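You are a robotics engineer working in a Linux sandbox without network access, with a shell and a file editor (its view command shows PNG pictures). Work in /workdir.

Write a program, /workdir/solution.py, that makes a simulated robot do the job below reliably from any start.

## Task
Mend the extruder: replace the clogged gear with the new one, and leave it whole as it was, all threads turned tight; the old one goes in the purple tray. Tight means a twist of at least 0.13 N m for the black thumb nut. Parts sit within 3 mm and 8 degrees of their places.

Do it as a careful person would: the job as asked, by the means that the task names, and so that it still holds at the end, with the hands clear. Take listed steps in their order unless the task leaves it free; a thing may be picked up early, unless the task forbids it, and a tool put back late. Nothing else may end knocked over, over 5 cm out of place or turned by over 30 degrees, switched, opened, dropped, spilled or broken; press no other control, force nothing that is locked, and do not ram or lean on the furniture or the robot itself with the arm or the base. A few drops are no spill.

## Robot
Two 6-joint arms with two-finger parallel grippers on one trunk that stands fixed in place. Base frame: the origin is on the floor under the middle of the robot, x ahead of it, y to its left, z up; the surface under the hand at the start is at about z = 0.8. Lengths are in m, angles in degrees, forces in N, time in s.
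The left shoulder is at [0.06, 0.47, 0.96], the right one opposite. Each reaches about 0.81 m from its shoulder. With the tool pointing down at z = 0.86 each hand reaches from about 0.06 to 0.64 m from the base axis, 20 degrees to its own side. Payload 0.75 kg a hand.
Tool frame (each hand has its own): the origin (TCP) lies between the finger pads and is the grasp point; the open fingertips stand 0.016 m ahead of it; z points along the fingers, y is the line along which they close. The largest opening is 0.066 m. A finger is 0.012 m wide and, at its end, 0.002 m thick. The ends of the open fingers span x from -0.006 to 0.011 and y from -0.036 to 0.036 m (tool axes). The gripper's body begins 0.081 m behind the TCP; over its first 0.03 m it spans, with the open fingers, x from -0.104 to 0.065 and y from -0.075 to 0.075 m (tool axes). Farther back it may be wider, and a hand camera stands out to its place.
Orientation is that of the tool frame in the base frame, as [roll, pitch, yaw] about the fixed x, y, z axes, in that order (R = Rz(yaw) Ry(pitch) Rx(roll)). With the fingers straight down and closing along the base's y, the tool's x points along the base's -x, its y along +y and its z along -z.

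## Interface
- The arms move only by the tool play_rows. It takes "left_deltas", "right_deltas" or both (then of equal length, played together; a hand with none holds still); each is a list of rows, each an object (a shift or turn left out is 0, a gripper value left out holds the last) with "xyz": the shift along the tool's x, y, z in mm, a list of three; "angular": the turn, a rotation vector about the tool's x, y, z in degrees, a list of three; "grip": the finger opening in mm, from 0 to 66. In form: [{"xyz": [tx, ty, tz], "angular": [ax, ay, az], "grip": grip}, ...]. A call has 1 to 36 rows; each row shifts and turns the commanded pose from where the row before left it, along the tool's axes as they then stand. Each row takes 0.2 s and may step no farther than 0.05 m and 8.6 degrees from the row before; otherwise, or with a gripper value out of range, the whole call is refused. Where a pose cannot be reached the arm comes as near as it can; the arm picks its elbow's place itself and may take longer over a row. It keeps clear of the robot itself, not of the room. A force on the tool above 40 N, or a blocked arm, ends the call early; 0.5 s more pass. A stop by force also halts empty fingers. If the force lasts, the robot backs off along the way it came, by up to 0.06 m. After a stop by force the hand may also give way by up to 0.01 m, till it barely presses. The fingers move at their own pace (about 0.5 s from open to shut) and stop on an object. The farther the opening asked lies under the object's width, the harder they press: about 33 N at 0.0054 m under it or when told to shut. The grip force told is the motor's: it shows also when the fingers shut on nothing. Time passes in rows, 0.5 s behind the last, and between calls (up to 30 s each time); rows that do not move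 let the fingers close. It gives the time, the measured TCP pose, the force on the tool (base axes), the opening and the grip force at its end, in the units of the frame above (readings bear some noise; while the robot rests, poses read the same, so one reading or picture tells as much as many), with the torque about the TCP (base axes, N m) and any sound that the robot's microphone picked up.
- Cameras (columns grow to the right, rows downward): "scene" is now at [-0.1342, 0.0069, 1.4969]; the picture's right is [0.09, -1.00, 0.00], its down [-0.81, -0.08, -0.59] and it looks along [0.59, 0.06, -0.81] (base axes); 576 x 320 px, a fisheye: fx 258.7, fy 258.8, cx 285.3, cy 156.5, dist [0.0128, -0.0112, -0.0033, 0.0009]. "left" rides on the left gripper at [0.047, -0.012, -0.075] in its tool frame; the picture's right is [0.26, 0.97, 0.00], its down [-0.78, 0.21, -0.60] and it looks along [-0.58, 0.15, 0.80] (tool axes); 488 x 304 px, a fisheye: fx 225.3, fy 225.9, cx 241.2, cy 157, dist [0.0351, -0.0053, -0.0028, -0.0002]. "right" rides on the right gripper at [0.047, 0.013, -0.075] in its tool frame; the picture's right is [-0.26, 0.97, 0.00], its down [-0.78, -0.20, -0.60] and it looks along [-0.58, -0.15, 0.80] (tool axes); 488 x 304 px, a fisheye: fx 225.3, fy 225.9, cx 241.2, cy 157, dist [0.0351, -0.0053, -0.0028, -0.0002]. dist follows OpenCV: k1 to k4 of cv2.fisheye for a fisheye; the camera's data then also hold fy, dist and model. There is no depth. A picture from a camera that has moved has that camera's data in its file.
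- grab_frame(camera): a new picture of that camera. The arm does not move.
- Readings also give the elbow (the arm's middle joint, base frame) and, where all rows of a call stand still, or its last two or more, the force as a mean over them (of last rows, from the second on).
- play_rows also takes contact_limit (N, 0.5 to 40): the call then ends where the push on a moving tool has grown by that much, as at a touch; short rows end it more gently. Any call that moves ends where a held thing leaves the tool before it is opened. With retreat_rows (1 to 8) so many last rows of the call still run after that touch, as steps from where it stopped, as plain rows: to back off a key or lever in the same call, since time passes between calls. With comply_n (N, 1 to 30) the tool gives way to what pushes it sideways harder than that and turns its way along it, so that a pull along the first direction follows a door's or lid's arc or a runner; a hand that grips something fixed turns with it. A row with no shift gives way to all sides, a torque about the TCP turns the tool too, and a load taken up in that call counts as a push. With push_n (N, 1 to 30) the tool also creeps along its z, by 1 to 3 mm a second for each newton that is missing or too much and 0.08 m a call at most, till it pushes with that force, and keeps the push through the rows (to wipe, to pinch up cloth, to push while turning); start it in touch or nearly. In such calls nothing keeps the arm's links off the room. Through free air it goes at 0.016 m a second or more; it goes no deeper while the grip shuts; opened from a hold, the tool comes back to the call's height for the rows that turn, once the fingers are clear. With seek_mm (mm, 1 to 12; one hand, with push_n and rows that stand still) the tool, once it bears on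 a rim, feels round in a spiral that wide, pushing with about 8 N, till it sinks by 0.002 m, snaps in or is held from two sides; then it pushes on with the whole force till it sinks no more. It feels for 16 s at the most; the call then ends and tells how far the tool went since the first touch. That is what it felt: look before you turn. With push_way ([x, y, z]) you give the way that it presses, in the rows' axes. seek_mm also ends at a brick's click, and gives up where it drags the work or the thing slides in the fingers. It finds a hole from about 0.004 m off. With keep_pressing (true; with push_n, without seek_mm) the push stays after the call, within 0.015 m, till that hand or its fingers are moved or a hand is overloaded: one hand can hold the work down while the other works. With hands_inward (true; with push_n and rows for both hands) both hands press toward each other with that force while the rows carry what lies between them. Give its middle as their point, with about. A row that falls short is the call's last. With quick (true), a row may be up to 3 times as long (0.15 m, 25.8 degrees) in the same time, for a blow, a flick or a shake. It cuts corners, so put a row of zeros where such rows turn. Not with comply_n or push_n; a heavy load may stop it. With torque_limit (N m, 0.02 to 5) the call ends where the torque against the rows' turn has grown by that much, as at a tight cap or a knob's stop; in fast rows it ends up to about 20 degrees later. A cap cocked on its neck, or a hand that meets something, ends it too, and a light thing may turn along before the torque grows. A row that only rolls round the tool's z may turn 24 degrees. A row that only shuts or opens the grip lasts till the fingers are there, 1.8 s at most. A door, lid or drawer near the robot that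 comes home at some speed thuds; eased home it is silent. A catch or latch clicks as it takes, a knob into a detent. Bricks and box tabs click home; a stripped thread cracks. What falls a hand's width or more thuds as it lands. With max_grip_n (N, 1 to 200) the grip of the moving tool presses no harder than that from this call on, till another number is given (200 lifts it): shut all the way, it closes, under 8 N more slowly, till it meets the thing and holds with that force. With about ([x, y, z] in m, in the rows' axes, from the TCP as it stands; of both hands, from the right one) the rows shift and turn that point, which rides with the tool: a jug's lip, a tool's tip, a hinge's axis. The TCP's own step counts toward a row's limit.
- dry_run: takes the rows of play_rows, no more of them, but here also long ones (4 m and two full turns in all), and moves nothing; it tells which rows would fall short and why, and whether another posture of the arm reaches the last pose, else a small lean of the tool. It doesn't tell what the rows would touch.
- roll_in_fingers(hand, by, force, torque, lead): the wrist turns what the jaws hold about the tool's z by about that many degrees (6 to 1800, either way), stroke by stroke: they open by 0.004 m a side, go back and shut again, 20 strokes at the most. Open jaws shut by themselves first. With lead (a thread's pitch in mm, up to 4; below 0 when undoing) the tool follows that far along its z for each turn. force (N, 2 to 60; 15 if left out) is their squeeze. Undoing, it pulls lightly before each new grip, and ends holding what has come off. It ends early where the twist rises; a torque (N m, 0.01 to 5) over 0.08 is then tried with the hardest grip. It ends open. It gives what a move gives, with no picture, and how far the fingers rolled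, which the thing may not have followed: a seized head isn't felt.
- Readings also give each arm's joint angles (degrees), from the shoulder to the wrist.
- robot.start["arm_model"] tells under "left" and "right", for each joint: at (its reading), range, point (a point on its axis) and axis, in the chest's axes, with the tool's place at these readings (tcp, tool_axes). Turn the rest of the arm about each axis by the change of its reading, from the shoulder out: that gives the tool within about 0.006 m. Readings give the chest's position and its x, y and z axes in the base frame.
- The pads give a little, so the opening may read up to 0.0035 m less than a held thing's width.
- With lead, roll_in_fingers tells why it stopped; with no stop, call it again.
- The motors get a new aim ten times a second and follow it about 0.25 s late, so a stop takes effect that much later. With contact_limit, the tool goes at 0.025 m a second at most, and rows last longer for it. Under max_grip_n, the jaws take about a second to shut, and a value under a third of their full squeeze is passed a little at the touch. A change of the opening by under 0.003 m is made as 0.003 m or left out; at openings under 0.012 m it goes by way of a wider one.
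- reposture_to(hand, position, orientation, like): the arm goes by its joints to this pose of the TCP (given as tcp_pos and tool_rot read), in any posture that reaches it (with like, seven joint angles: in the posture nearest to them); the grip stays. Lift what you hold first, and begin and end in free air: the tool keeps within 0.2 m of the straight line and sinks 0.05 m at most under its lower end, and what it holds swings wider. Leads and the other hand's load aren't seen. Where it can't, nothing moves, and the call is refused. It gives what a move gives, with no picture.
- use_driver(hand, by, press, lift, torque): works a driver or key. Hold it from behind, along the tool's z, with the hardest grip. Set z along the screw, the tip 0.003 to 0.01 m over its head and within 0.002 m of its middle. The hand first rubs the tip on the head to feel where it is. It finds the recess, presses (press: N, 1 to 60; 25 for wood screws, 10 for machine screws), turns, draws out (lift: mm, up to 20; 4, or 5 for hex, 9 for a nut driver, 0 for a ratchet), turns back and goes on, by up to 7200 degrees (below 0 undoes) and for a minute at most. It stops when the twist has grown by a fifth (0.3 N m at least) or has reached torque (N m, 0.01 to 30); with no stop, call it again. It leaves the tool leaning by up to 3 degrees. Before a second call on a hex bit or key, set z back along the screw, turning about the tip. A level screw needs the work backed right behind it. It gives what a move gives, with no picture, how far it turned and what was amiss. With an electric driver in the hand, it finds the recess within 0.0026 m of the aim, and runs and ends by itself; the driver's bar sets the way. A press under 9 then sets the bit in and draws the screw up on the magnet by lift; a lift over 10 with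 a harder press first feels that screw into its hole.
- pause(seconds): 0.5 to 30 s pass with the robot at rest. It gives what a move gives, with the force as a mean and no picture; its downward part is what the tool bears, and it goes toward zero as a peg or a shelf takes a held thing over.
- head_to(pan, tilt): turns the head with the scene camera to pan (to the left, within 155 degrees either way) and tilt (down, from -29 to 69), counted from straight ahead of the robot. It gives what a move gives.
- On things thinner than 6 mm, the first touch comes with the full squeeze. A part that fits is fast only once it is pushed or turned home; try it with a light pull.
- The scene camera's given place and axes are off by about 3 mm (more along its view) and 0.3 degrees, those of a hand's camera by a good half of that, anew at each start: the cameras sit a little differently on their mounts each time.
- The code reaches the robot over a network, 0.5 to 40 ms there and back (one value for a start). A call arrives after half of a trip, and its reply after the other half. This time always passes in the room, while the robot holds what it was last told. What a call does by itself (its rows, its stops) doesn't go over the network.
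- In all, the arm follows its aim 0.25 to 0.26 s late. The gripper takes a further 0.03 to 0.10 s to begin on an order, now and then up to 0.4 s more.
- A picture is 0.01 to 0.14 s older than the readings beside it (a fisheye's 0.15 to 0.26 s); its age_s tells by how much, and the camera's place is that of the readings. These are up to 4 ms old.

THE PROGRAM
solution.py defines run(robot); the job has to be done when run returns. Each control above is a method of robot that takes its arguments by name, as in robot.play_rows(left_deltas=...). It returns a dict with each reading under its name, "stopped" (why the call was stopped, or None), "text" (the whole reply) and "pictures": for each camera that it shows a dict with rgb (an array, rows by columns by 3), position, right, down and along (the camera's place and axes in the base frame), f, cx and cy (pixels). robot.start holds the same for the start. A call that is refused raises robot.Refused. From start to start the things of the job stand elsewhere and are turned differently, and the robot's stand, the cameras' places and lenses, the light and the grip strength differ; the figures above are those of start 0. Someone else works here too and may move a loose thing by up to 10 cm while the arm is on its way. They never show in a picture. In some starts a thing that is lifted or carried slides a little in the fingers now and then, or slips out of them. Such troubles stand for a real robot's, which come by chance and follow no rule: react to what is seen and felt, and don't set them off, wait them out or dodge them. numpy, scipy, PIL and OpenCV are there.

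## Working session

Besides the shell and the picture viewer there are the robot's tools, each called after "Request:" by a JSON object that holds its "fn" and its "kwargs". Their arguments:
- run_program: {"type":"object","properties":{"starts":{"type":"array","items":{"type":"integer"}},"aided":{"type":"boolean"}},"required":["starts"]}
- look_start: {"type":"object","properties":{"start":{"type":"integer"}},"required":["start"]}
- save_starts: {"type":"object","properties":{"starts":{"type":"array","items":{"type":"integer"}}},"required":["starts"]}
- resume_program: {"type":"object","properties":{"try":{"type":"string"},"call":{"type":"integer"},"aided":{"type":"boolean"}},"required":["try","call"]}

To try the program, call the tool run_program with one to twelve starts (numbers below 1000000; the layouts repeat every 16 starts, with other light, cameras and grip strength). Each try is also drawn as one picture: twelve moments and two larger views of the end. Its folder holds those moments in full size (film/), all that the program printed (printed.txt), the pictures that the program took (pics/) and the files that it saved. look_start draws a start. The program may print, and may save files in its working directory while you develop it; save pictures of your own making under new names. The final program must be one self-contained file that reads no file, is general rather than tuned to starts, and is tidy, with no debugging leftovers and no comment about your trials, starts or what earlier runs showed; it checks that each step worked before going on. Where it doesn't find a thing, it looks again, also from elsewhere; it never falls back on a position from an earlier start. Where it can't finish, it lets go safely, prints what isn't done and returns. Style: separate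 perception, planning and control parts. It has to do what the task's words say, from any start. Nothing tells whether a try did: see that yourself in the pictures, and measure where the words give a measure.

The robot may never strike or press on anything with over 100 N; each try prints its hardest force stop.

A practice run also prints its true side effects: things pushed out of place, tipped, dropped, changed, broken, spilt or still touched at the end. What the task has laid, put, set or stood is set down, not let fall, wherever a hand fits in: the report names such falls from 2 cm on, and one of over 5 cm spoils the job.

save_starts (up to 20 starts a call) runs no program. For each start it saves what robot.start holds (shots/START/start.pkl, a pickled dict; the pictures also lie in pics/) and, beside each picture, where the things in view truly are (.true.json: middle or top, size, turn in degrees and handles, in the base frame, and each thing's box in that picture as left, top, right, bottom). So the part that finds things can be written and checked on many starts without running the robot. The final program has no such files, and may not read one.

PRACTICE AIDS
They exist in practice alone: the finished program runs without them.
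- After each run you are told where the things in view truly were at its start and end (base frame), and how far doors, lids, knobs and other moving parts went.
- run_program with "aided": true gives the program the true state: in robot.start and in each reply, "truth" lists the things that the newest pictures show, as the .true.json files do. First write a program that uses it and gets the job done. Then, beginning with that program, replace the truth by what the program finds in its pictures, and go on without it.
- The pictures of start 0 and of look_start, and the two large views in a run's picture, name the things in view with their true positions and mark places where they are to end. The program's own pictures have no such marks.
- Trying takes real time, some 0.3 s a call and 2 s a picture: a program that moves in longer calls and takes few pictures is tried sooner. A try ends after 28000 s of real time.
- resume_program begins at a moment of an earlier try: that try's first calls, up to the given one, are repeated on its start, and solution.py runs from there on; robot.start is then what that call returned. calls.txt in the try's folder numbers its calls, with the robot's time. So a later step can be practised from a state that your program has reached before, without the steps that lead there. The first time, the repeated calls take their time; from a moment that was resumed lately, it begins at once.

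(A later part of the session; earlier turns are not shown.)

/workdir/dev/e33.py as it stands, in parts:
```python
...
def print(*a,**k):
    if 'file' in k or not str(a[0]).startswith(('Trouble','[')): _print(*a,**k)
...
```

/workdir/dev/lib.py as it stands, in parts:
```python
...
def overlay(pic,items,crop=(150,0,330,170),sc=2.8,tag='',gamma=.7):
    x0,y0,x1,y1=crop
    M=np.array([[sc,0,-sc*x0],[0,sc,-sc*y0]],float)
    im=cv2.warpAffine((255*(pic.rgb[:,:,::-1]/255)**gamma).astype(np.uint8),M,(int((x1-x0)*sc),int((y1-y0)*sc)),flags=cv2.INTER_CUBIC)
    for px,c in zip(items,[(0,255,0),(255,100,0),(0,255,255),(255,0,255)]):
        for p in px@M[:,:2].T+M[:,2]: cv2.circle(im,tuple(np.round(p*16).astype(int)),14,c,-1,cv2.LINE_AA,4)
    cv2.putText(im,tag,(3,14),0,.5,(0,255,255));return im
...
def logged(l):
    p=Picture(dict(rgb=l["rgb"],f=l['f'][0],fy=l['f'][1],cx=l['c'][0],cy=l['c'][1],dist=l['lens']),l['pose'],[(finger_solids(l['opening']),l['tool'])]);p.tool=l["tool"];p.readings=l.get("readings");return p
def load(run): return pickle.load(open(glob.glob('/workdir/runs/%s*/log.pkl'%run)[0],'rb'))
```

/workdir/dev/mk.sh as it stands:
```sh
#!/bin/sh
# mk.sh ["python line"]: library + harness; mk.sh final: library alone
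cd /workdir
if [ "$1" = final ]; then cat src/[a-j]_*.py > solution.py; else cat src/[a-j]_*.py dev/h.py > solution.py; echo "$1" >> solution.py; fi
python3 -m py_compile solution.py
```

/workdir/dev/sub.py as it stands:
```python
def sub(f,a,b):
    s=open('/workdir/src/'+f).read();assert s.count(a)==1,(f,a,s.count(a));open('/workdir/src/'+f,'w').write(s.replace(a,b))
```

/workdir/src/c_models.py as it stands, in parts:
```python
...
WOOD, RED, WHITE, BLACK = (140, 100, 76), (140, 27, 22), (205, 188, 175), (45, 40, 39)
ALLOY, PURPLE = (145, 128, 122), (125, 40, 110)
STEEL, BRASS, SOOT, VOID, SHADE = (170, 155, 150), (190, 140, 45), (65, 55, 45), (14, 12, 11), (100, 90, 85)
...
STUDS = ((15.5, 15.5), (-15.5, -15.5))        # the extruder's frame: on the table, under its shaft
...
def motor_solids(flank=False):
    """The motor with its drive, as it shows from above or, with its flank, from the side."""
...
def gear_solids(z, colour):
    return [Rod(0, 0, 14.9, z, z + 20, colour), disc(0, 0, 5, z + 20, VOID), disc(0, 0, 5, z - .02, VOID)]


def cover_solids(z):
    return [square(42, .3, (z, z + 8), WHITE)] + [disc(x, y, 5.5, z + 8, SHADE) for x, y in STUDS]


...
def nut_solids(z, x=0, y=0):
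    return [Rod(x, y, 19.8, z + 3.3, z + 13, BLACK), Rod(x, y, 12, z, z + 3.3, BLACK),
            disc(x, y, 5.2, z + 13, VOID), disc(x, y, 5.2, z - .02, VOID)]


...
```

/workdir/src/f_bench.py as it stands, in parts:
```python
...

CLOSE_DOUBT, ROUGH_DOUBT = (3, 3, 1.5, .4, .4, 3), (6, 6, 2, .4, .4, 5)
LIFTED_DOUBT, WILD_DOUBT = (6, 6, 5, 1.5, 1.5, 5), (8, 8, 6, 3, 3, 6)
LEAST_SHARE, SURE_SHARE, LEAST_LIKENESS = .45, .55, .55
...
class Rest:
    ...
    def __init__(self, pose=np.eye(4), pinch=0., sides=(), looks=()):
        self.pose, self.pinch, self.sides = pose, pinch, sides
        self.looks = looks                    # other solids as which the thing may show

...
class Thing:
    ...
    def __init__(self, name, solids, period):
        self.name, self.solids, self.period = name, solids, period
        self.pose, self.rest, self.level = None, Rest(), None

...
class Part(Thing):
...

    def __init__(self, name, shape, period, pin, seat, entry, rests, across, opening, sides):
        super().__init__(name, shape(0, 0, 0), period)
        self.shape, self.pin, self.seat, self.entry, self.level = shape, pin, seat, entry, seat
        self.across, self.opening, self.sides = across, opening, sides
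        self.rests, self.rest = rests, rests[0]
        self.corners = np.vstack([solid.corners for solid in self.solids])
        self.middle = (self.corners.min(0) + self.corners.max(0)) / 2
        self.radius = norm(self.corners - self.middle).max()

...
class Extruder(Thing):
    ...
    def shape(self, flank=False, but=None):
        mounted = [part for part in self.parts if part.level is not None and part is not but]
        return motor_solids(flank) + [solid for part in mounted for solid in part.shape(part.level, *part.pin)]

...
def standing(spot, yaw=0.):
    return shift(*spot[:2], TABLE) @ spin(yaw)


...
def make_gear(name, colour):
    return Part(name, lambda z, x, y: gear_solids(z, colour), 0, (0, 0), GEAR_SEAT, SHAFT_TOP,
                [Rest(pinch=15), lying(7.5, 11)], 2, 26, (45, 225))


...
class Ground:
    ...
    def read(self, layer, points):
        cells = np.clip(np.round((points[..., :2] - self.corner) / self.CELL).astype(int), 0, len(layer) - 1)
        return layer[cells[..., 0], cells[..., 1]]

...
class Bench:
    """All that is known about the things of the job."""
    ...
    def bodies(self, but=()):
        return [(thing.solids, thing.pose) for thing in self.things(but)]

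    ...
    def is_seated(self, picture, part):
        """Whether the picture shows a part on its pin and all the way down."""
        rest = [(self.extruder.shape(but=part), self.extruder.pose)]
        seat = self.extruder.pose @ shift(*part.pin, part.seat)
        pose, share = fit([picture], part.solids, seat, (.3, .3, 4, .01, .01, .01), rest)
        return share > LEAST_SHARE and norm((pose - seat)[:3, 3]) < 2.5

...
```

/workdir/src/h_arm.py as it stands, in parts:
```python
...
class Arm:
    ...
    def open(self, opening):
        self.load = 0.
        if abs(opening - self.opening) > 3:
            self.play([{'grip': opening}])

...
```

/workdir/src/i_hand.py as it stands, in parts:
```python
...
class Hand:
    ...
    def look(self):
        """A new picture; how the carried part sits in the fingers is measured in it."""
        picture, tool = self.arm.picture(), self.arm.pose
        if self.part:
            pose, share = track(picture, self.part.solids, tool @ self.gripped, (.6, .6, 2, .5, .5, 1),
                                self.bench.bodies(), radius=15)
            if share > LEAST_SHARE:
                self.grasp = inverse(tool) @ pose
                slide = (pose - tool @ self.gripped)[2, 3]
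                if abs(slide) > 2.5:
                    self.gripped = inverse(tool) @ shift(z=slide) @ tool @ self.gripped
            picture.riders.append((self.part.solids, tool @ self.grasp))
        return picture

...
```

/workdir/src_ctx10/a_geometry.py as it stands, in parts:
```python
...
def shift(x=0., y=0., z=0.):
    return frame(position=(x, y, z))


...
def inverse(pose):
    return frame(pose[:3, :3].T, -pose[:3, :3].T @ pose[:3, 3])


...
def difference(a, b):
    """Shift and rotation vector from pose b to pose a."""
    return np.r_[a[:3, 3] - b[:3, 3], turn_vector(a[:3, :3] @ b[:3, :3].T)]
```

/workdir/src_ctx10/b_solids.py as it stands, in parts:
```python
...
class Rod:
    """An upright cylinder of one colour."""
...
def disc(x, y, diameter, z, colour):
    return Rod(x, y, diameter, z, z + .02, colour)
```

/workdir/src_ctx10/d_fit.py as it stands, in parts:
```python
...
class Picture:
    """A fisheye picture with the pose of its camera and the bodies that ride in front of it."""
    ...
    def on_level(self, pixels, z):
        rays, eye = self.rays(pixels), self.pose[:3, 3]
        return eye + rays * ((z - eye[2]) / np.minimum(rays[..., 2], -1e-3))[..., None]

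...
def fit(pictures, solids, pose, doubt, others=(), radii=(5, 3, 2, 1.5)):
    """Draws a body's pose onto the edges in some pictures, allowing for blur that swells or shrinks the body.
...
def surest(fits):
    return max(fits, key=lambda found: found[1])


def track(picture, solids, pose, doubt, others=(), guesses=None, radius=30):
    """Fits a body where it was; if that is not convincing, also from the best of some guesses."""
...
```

View /workdir/dev/a.png

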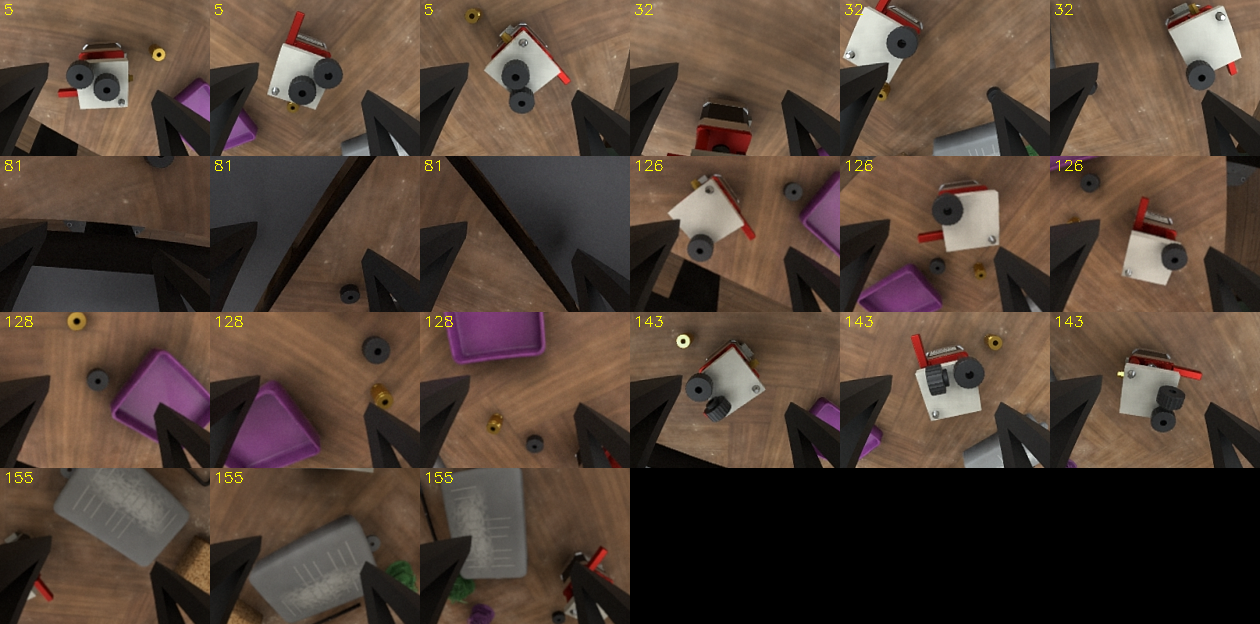

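```bash
cd /workdir; cat > dev/t66.py <<'E'
import os
os.environ['OMP_NUM_THREADS']=os.environ['OPENBLAS_NUM_THREADS']='1'
exec(open('/workdir/dev/lib.py').read())
G=(85,80,82)
def nuts(z,x,y,c):
    s=nut_solids(z,x,y)
    for q in s[:2]: q.colour=c
    return s
base=motor_solids()+gear_solids(44,BRASS)+cover_solids(65)
def ext(c): return base+nuts(73,*STUDS[0],c)+nuts(73,*STUDS[1],c)
def one(f):
    L=pickle.load(open(f,'rb'));H=[];E=[]
    for l in L:
        if l['side']!='left' or not l['poses']: continue
        pic=None;P=l['poses']
        if P[0][0]==4 and l['tag'] in('place','finds_extruder','draw_off') and len(P)>1 and P[1][0] in(18,22):
            pic=logged(l);oth=[(base,P[1][1])]
            a,b=[track(pic,nuts(0,0,0,c),P[0][1],(.6,.6,2,.5,.5,1),oth,radius=15) for c in (BLACK,G)]
            H.append([a[1],b[1],*(inverse(l['tool'])@b[0]-inverse(l['tool'])@a[0])[:3,3]])
        elif P[-1][0]==26 and l['tag'] in('close_in','calibrate') and P[-1][3]>.45 and len(E)<14:
            pic=logged(l)
            a,b=[track(pic,ext(c),P[-1][2],CLOSE_DOUBT) for c in (BLACK,G)]
            E.append([a[1],b[1],*difference(b[0],a[0])[[0,1,2,5]]])
    return H,E
if __name__=='__main__':
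    from multiprocessing import Pool
    R=Pool(2).map(one,sorted(glob.glob('/workdir/runs/04[24]*/log.pkl')))
    for k in(0,1):
        A=np.array(sum((r[k] for r in R),[]));print(len(A));print(np.percentile(A,[0,5,50,95,100],axis=0))
E
time python3 dev/t66.py
```

```text
118
[[ 0.8   0.84 -0.01 -0.03 -0.12]
 [ 0.94  0.92 -0.   -0.01 -0.04]
 [ 0.98  0.98  0.   -0.   -0.  ]
 [ 1.    1.    0.01  0.01  0.  ]
 [ 1.    1.    0.03  0.03  0.01]]
169
[[ 0.62  0.62 -0.11 -0.18 -0.2  -0.52]
 [ 0.66  0.68 -0.03 -0.05 -0.06 -0.05]
 [ 0.85  0.86  0.   -0.    0.   -0.  ]
 [ 0.96  0.96  0.03  0.03  0.12  0.02]
 [ 0.99  0.99  0.19  0.46  0.5   0.05]]
real	0m32.868s
user	1m1.623s
sys	0m1.603s
```

```bash
cd /workdir; sed -i "s/if l\['tag'\]=='hold_lever' and new:/if l['side']=='right' and l['poses'] and l['poses'][-1][0]==29 and new:/" dev/t67.py; python3 dev/t67.py | tail -22
cat > dev/t68.py <<'E'
exec(open('/workdir/dev/lib.py').read())
T=[];G=[]
for f in sorted(glob.glob('/workdir/runs/04[24]*/log.pkl')):
    for i,l in enumerate(pickle.load(open(f,'rb'))):
        for (n,p,P,sh),px in zip(l['poses'],l['fits']):
            if n==5 and l['tag']=='put_in_tray': T.append((sh,overlay(logged(l),[px],(90,0,400,230),1.36,'%.2f %s %d'%(sh,f.split('/')[-2],i),1)))
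            if n==3 and l['tag']=='place' and sh<.62: G.append((sh,overlay(logged(l),[px],(190,70,300,170),1.915,'%.2f %s %d'%(sh,f.split('/')[-2][-3:],i),1)))
T.sort(key=lambda x:x[0]);G.sort(key=lambda x:x[0])
a=tile([t[1] for t in T[:6]],3);b=tile([g[1] for g in G[:12]],6);w=min(a.shape[1],b.shape[1])
cv2.imwrite('/workdir/dev/a.png',np.vstack([a[:,:w],b[:,:w]]))
E
python3 dev/t68.py
```

```text
('find', 4) 1 [0.53] med 0.53
('find', 5) 9 [0.54 0.56 0.66 0.66 0.66 0.67 0.72] med 0.66
('place', 3) 139 [0.48 0.48 0.48 0.49 0.53 0.54 0.58] med 0.86
('put_in_tray', 5) 14 [0.33 0.48 0.53 0.58 0.59 0.59 0.59] med 0.60
lever 65
[[0.66 0.7  0.74 0.83]
 [0.66 0.7  0.74 0.83]
 [0.   0.   0.01 0.07]]
overview 39
[[0.75 0.85 0.93 0.96]
 [0.68 0.71 0.81 0.93]]
ends 89
[[  0.1    0.14   0.16   0.51]
 [  0.08   0.12   0.16   0.49]
 [  0.     0.     0.   180.  ]]
on head [[0.12 0.42 0.36 0.4  0.32 0.14 0.24 0.14 0.51]
 [0.12 0.45 0.36 0.39 0.33 0.13 0.25 0.14 0.49]] wrong [0 0]
survey 13
[[0.83 0.84 0.87 0.91]
 [0.83 0.83 0.87 0.9 ]
 [0.   0.   0.   3.32]
 [0.   0.   0.   6.  ]]
```

View /workdir/dev/a.png

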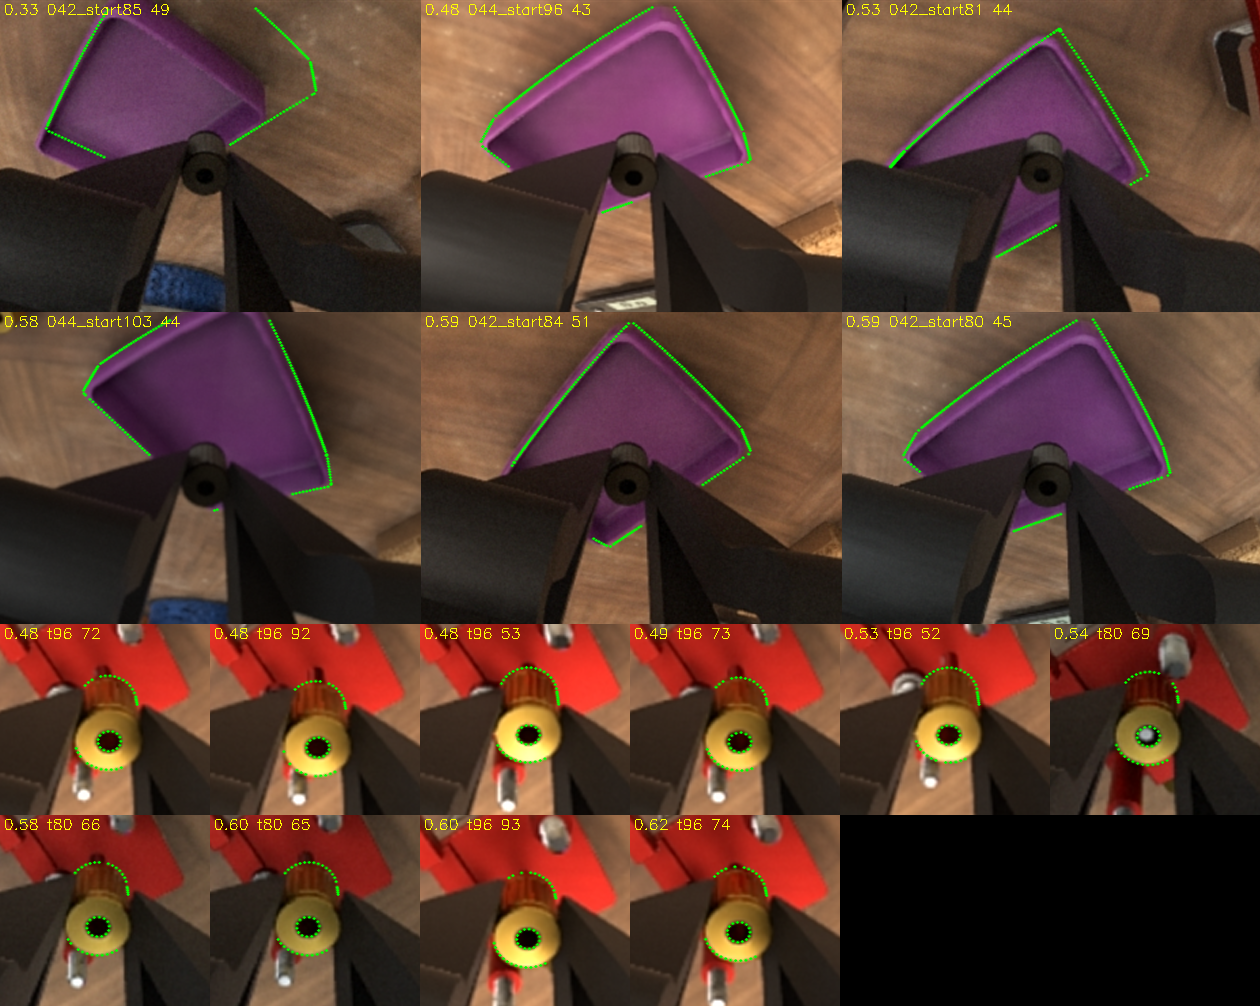

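```bash
cd /workdir; cat > dev/t69.py <<'E'
exec(open('/workdir/dev/lib.py').read())
R=[]
for f in sorted(glob.glob('/workdir/runs/04[024]*/log.pkl')):
    for i,l in enumerate(pickle.load(open(f,'rb'))):
        P=l['poses']
        if l['tag']=='place' and len(P)>1 and P[0][0]==3 and P[1][0]==12:
            pic=logged(l);oth=[(motor_solids(),P[1][1])];r=[]
            for s in (gear_solids(0,BRASS),[Rod(0,0,14.9,18.5,20,BRASS)],[Rod(0,0,14.9,18.5,20,BRASS),disc(0,0,5,20,VOID)]):
                T,sh=track(pic,s,P[0][1],(.6,.6,2,.5,.5,1),oth,radius=15);r+=[sh,*(inverse(l['tool'])@T-inverse(l['tool'])@P[0][2])[:3,3]]
            R.append(r)
R=np.array(R);print(len(R));print(np.percentile(R,[0,5,25,50,95,100],axis=0));print(R[R[:,0]<.6])
E
python3 dev/t69.py
```

```text
74
[[ 0.46 -0.49 -0.45 -1.92  0.42 -1.31 -0.63 -2.76  0.49 -1.35 -0.42 -1.95]
 [ 0.52 -0.01 -0.07 -0.4   0.51 -0.64 -0.36 -1.01  0.58 -0.58 -0.25 -0.99]
 [ 0.68 -0.   -0.01 -0.01  0.64 -0.18 -0.14 -0.08  0.69 -0.09 -0.1  -0.14]
 [ 0.77 -0.    0.    0.    0.73  0.04 -0.03  0.07  0.75 -0.   -0.02 -0.06]
 [ 0.9   0.28  0.02  0.02  0.86  0.99  0.36  0.9   0.88  0.54  0.27  0.94]
 [ 0.96  1.21  0.21  0.9   0.92  1.75  0.51  1.09  0.94  1.19  0.49  1.87]]
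[[ 0.6   0.    0.    0.    0.87 -0.19  0.09 -0.09  0.88 -0.04  0.02 -0.16]
 [ 0.57 -0.01 -0.03 -0.01  0.84 -0.69  0.21  0.91  0.84 -0.04  0.03 -0.13]
 [ 0.57 -0.49  0.21  0.9   0.92 -0.15 -0.14  0.05  0.78 -0.06 -0.14 -0.06]
 [ 0.54 -0.    0.    0.04  0.61 -1.31  0.49  0.9   0.69 -1.35  0.4   1.61]
 [ 0.46 -0.01 -0.01  0.    0.73 -0.79  0.51  0.5   0.7  -0.64  0.22  0.98]
 [ 0.59 -0.01  0.06 -0.03  0.71  0.57 -0.1  -0.82  0.73  0.53 -0.16 -0.97]
 [ 0.47  0.01 -0.01 -0.    0.84 -0.28 -0.   -0.16  0.8  -0.22 -0.   -0.27]
 [ 0.48  0.76 -0.45 -0.88  0.88  0.51 -0.36 -1.11  0.84  0.55 -0.42 -1.2 ]
 [ 0.59 -0.03 -0.07  0.01  0.89 -0.66  0.4   0.82  0.87 -0.06  0.09 -0.24]
 [ 0.47 -0.02  0.06  0.02  0.8  -0.14  0.32 -0.45  0.86 -0.18  0.1  -0.08]
 [ 0.56  0.54 -0.07 -0.94  0.76  0.04  0.06  0.11  0.77  0.04  0.12 -0.09]]
```

```bash
cd /workdir; python3 - <<'E'
exec(open('dev/sub.py').read())
sub('c_models.py',"""ALLOY, PURPLE = (145, 128, 122), (125, 40, 110)""","""ALLOY, PURPLE, SLATE = (145, 128, 122), (125, 40, 110), (85, 80, 82)""")
sub('c_models.py',"""z + 3.3, z + 13, BLACK), Rod(x, y, 12, z, z + 3.3, BLACK),""","""z + 3.3, z + 13, SLATE), Rod(x, y, 12, z, z + 3.3, SLATE),""")
sub('c_models.py',"""def cover_solids(z):""",'''def gear_top_solids(colour):
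    """A gear as it shows where its flank mirrors what is under it."""
    return [Rod(0, 0, 14.9, 18.5, 20, colour), disc(0, 0, 5, 20, VOID)]


def cover_solids(z):''')
sub('f_bench.py',"""rests, across, opening, sides):
        super().__init__(name, shape(0, 0, 0), period)
""","""rests, across, opening, sides, looks=()):
        super().__init__(name, shape(0, 0, 0), period)
        self.looks = [self.solids, *looks]    # how it may show over the extruder
""")
sub('f_bench.py',"""2, 26, (45, 225))""","""2, 26, (45, 225), [gear_top_solids(colour)])""")
sub('f_bench.py',"""        pose, share = fit([picture], part.solids, seat, (.3, .3, 4, .01, .01, .01), rest)
""","""        pose, share = surest(fit([picture], solids, seat, (.3, .3, 4, .01, .01, .01), rest) for solids in part.looks)
""")
sub('i_hand.py',"""            pose, share = track(picture, self.part.solids, tool @ self.gripped, (.6, .6, 2, .5, .5, 1),
                                self.bench.bodies(), radius=15)
            if share > LEAST_SHARE:
                self.grasp = inverse(tool) @ pose
                slide = (pose - tool @ self.gripped)[2, 3]
                if abs(slide) > 2.5:
                    self.gripped = inverse(tool) @ shift(z=slide) @ tool @ self.gripped
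""","""            for solids in self.part.looks:
                pose, share = track(picture, solids, tool @ self.gripped, HELD_DOUBT, self.bench.bodies(), radius=15)
                if share > LEAST_SHARE:
                    self.grasp = inverse(tool) @ pose
                    slide = (pose - tool @ self.gripped)[2, 3]
                    if abs(slide) > 2.5:
                        self.gripped = inverse(tool) @ shift(z=slide) @ tool @ self.gripped
                    break
""")
sub('f_bench.py',"""CLOSE_DOUBT, ROUGH_DOUBT = (3, 3, 1.5, .4, .4, 3), (6, 6, 2, .4, .4, 5)""","""HELD_DOUBT, CLOSE_DOUBT, ROUGH_DOUBT = (.6, .6, 2, .5, .5, 1), (3, 3, 1.5, .4, .4, 3), (6, 6, 2, .4, .4, 5)""")
E
cat > dev/t70.py <<'E'
exec(open('/workdir/dev/lib.py').read())
C=pickle.load(open('/workdir/dev/cases_look.pkl','rb'))
b=Bench();ex=b.extruder;R=[]
for e in C['seat']:
    n,p,T,sh=e['poses'][-1]
    if n not in(14,15): continue
    for q in ex.parts: q.level=None
    b.new_gear.level=44;pic=logged(e);r=[]
    for d in ((0,0,0),(0,0,-4),(0,0,-8),(0,0,-16),(12,0,0),(0,-8,0)):
        ex.pose=T@shift(*d);r.append(b.is_seated(pic,b.new_gear))
    ex.pose=T;seat=T@shift(0,0,44);P,s=fit([pic],b.new_gear.looks[1],seat,(.3,.3,4,.01,.01,.01),[(ex.shape(but=b.new_gear),T)])
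    R.append(r+[s,(P-seat)[2,3]])
R=np.array(R);print(len(R),R[:,:6].sum(0),np.percentile(R[:,6:],[0,10,50,90,100],axis=0).T)
E
python3 dev/t70.py; python3 - <<'E'
exec(open('/workdir/dev/lib.py').read())
import json
for i in (509,571,588,606,624,642,659):
    d=json.load(open('/workdir/runs/043_start103/pics/%d_left.json'%i));d['rgb']=cv2.imread('/workdir/runs/043_start103/pics/%d_left.png'%i)[...,::-1]
    pic=Picture(d);p=standing(pic.on_level(np.array([239.,70]),813));old=nut_solids(0)
    for s in old[:2]: s.colour=BLACK
    print(i,'%.2f -> %.2f'%(track(pic,old,p,(6,6,8,3,3,5))[1],track(pic,nut_solids(0),p,(6,6,8,3,3,5))[1]))
E
```

```text
42 [42.  1.  0.  0.  0.  0.] [[ 0.61  0.66  0.72  0.77  0.82]
 [-1.46 -1.09 -0.37  0.39  0.6 ]]
509 0.42 -> 0.97
571 0.41 -> 0.96
588 0.35 -> 0.93
606 0.43 -> 0.98
624 0.40 -> 0.97
642 0.41 -> 0.96
659 0.43 -> 0.98
```

```bash
cd /workdir; sh dev/mk.sh final; python3 dev/names.py; cp solution.py dev/final_045.py; rm -rf src_ctx10; cp -r src src_ctx10
```

```text
undefined set()
unused []
attrs? ['BULK', 'CELL', 'CLUTTER_HEIGHT', 'STAND']
lines 2113 longest 120
```

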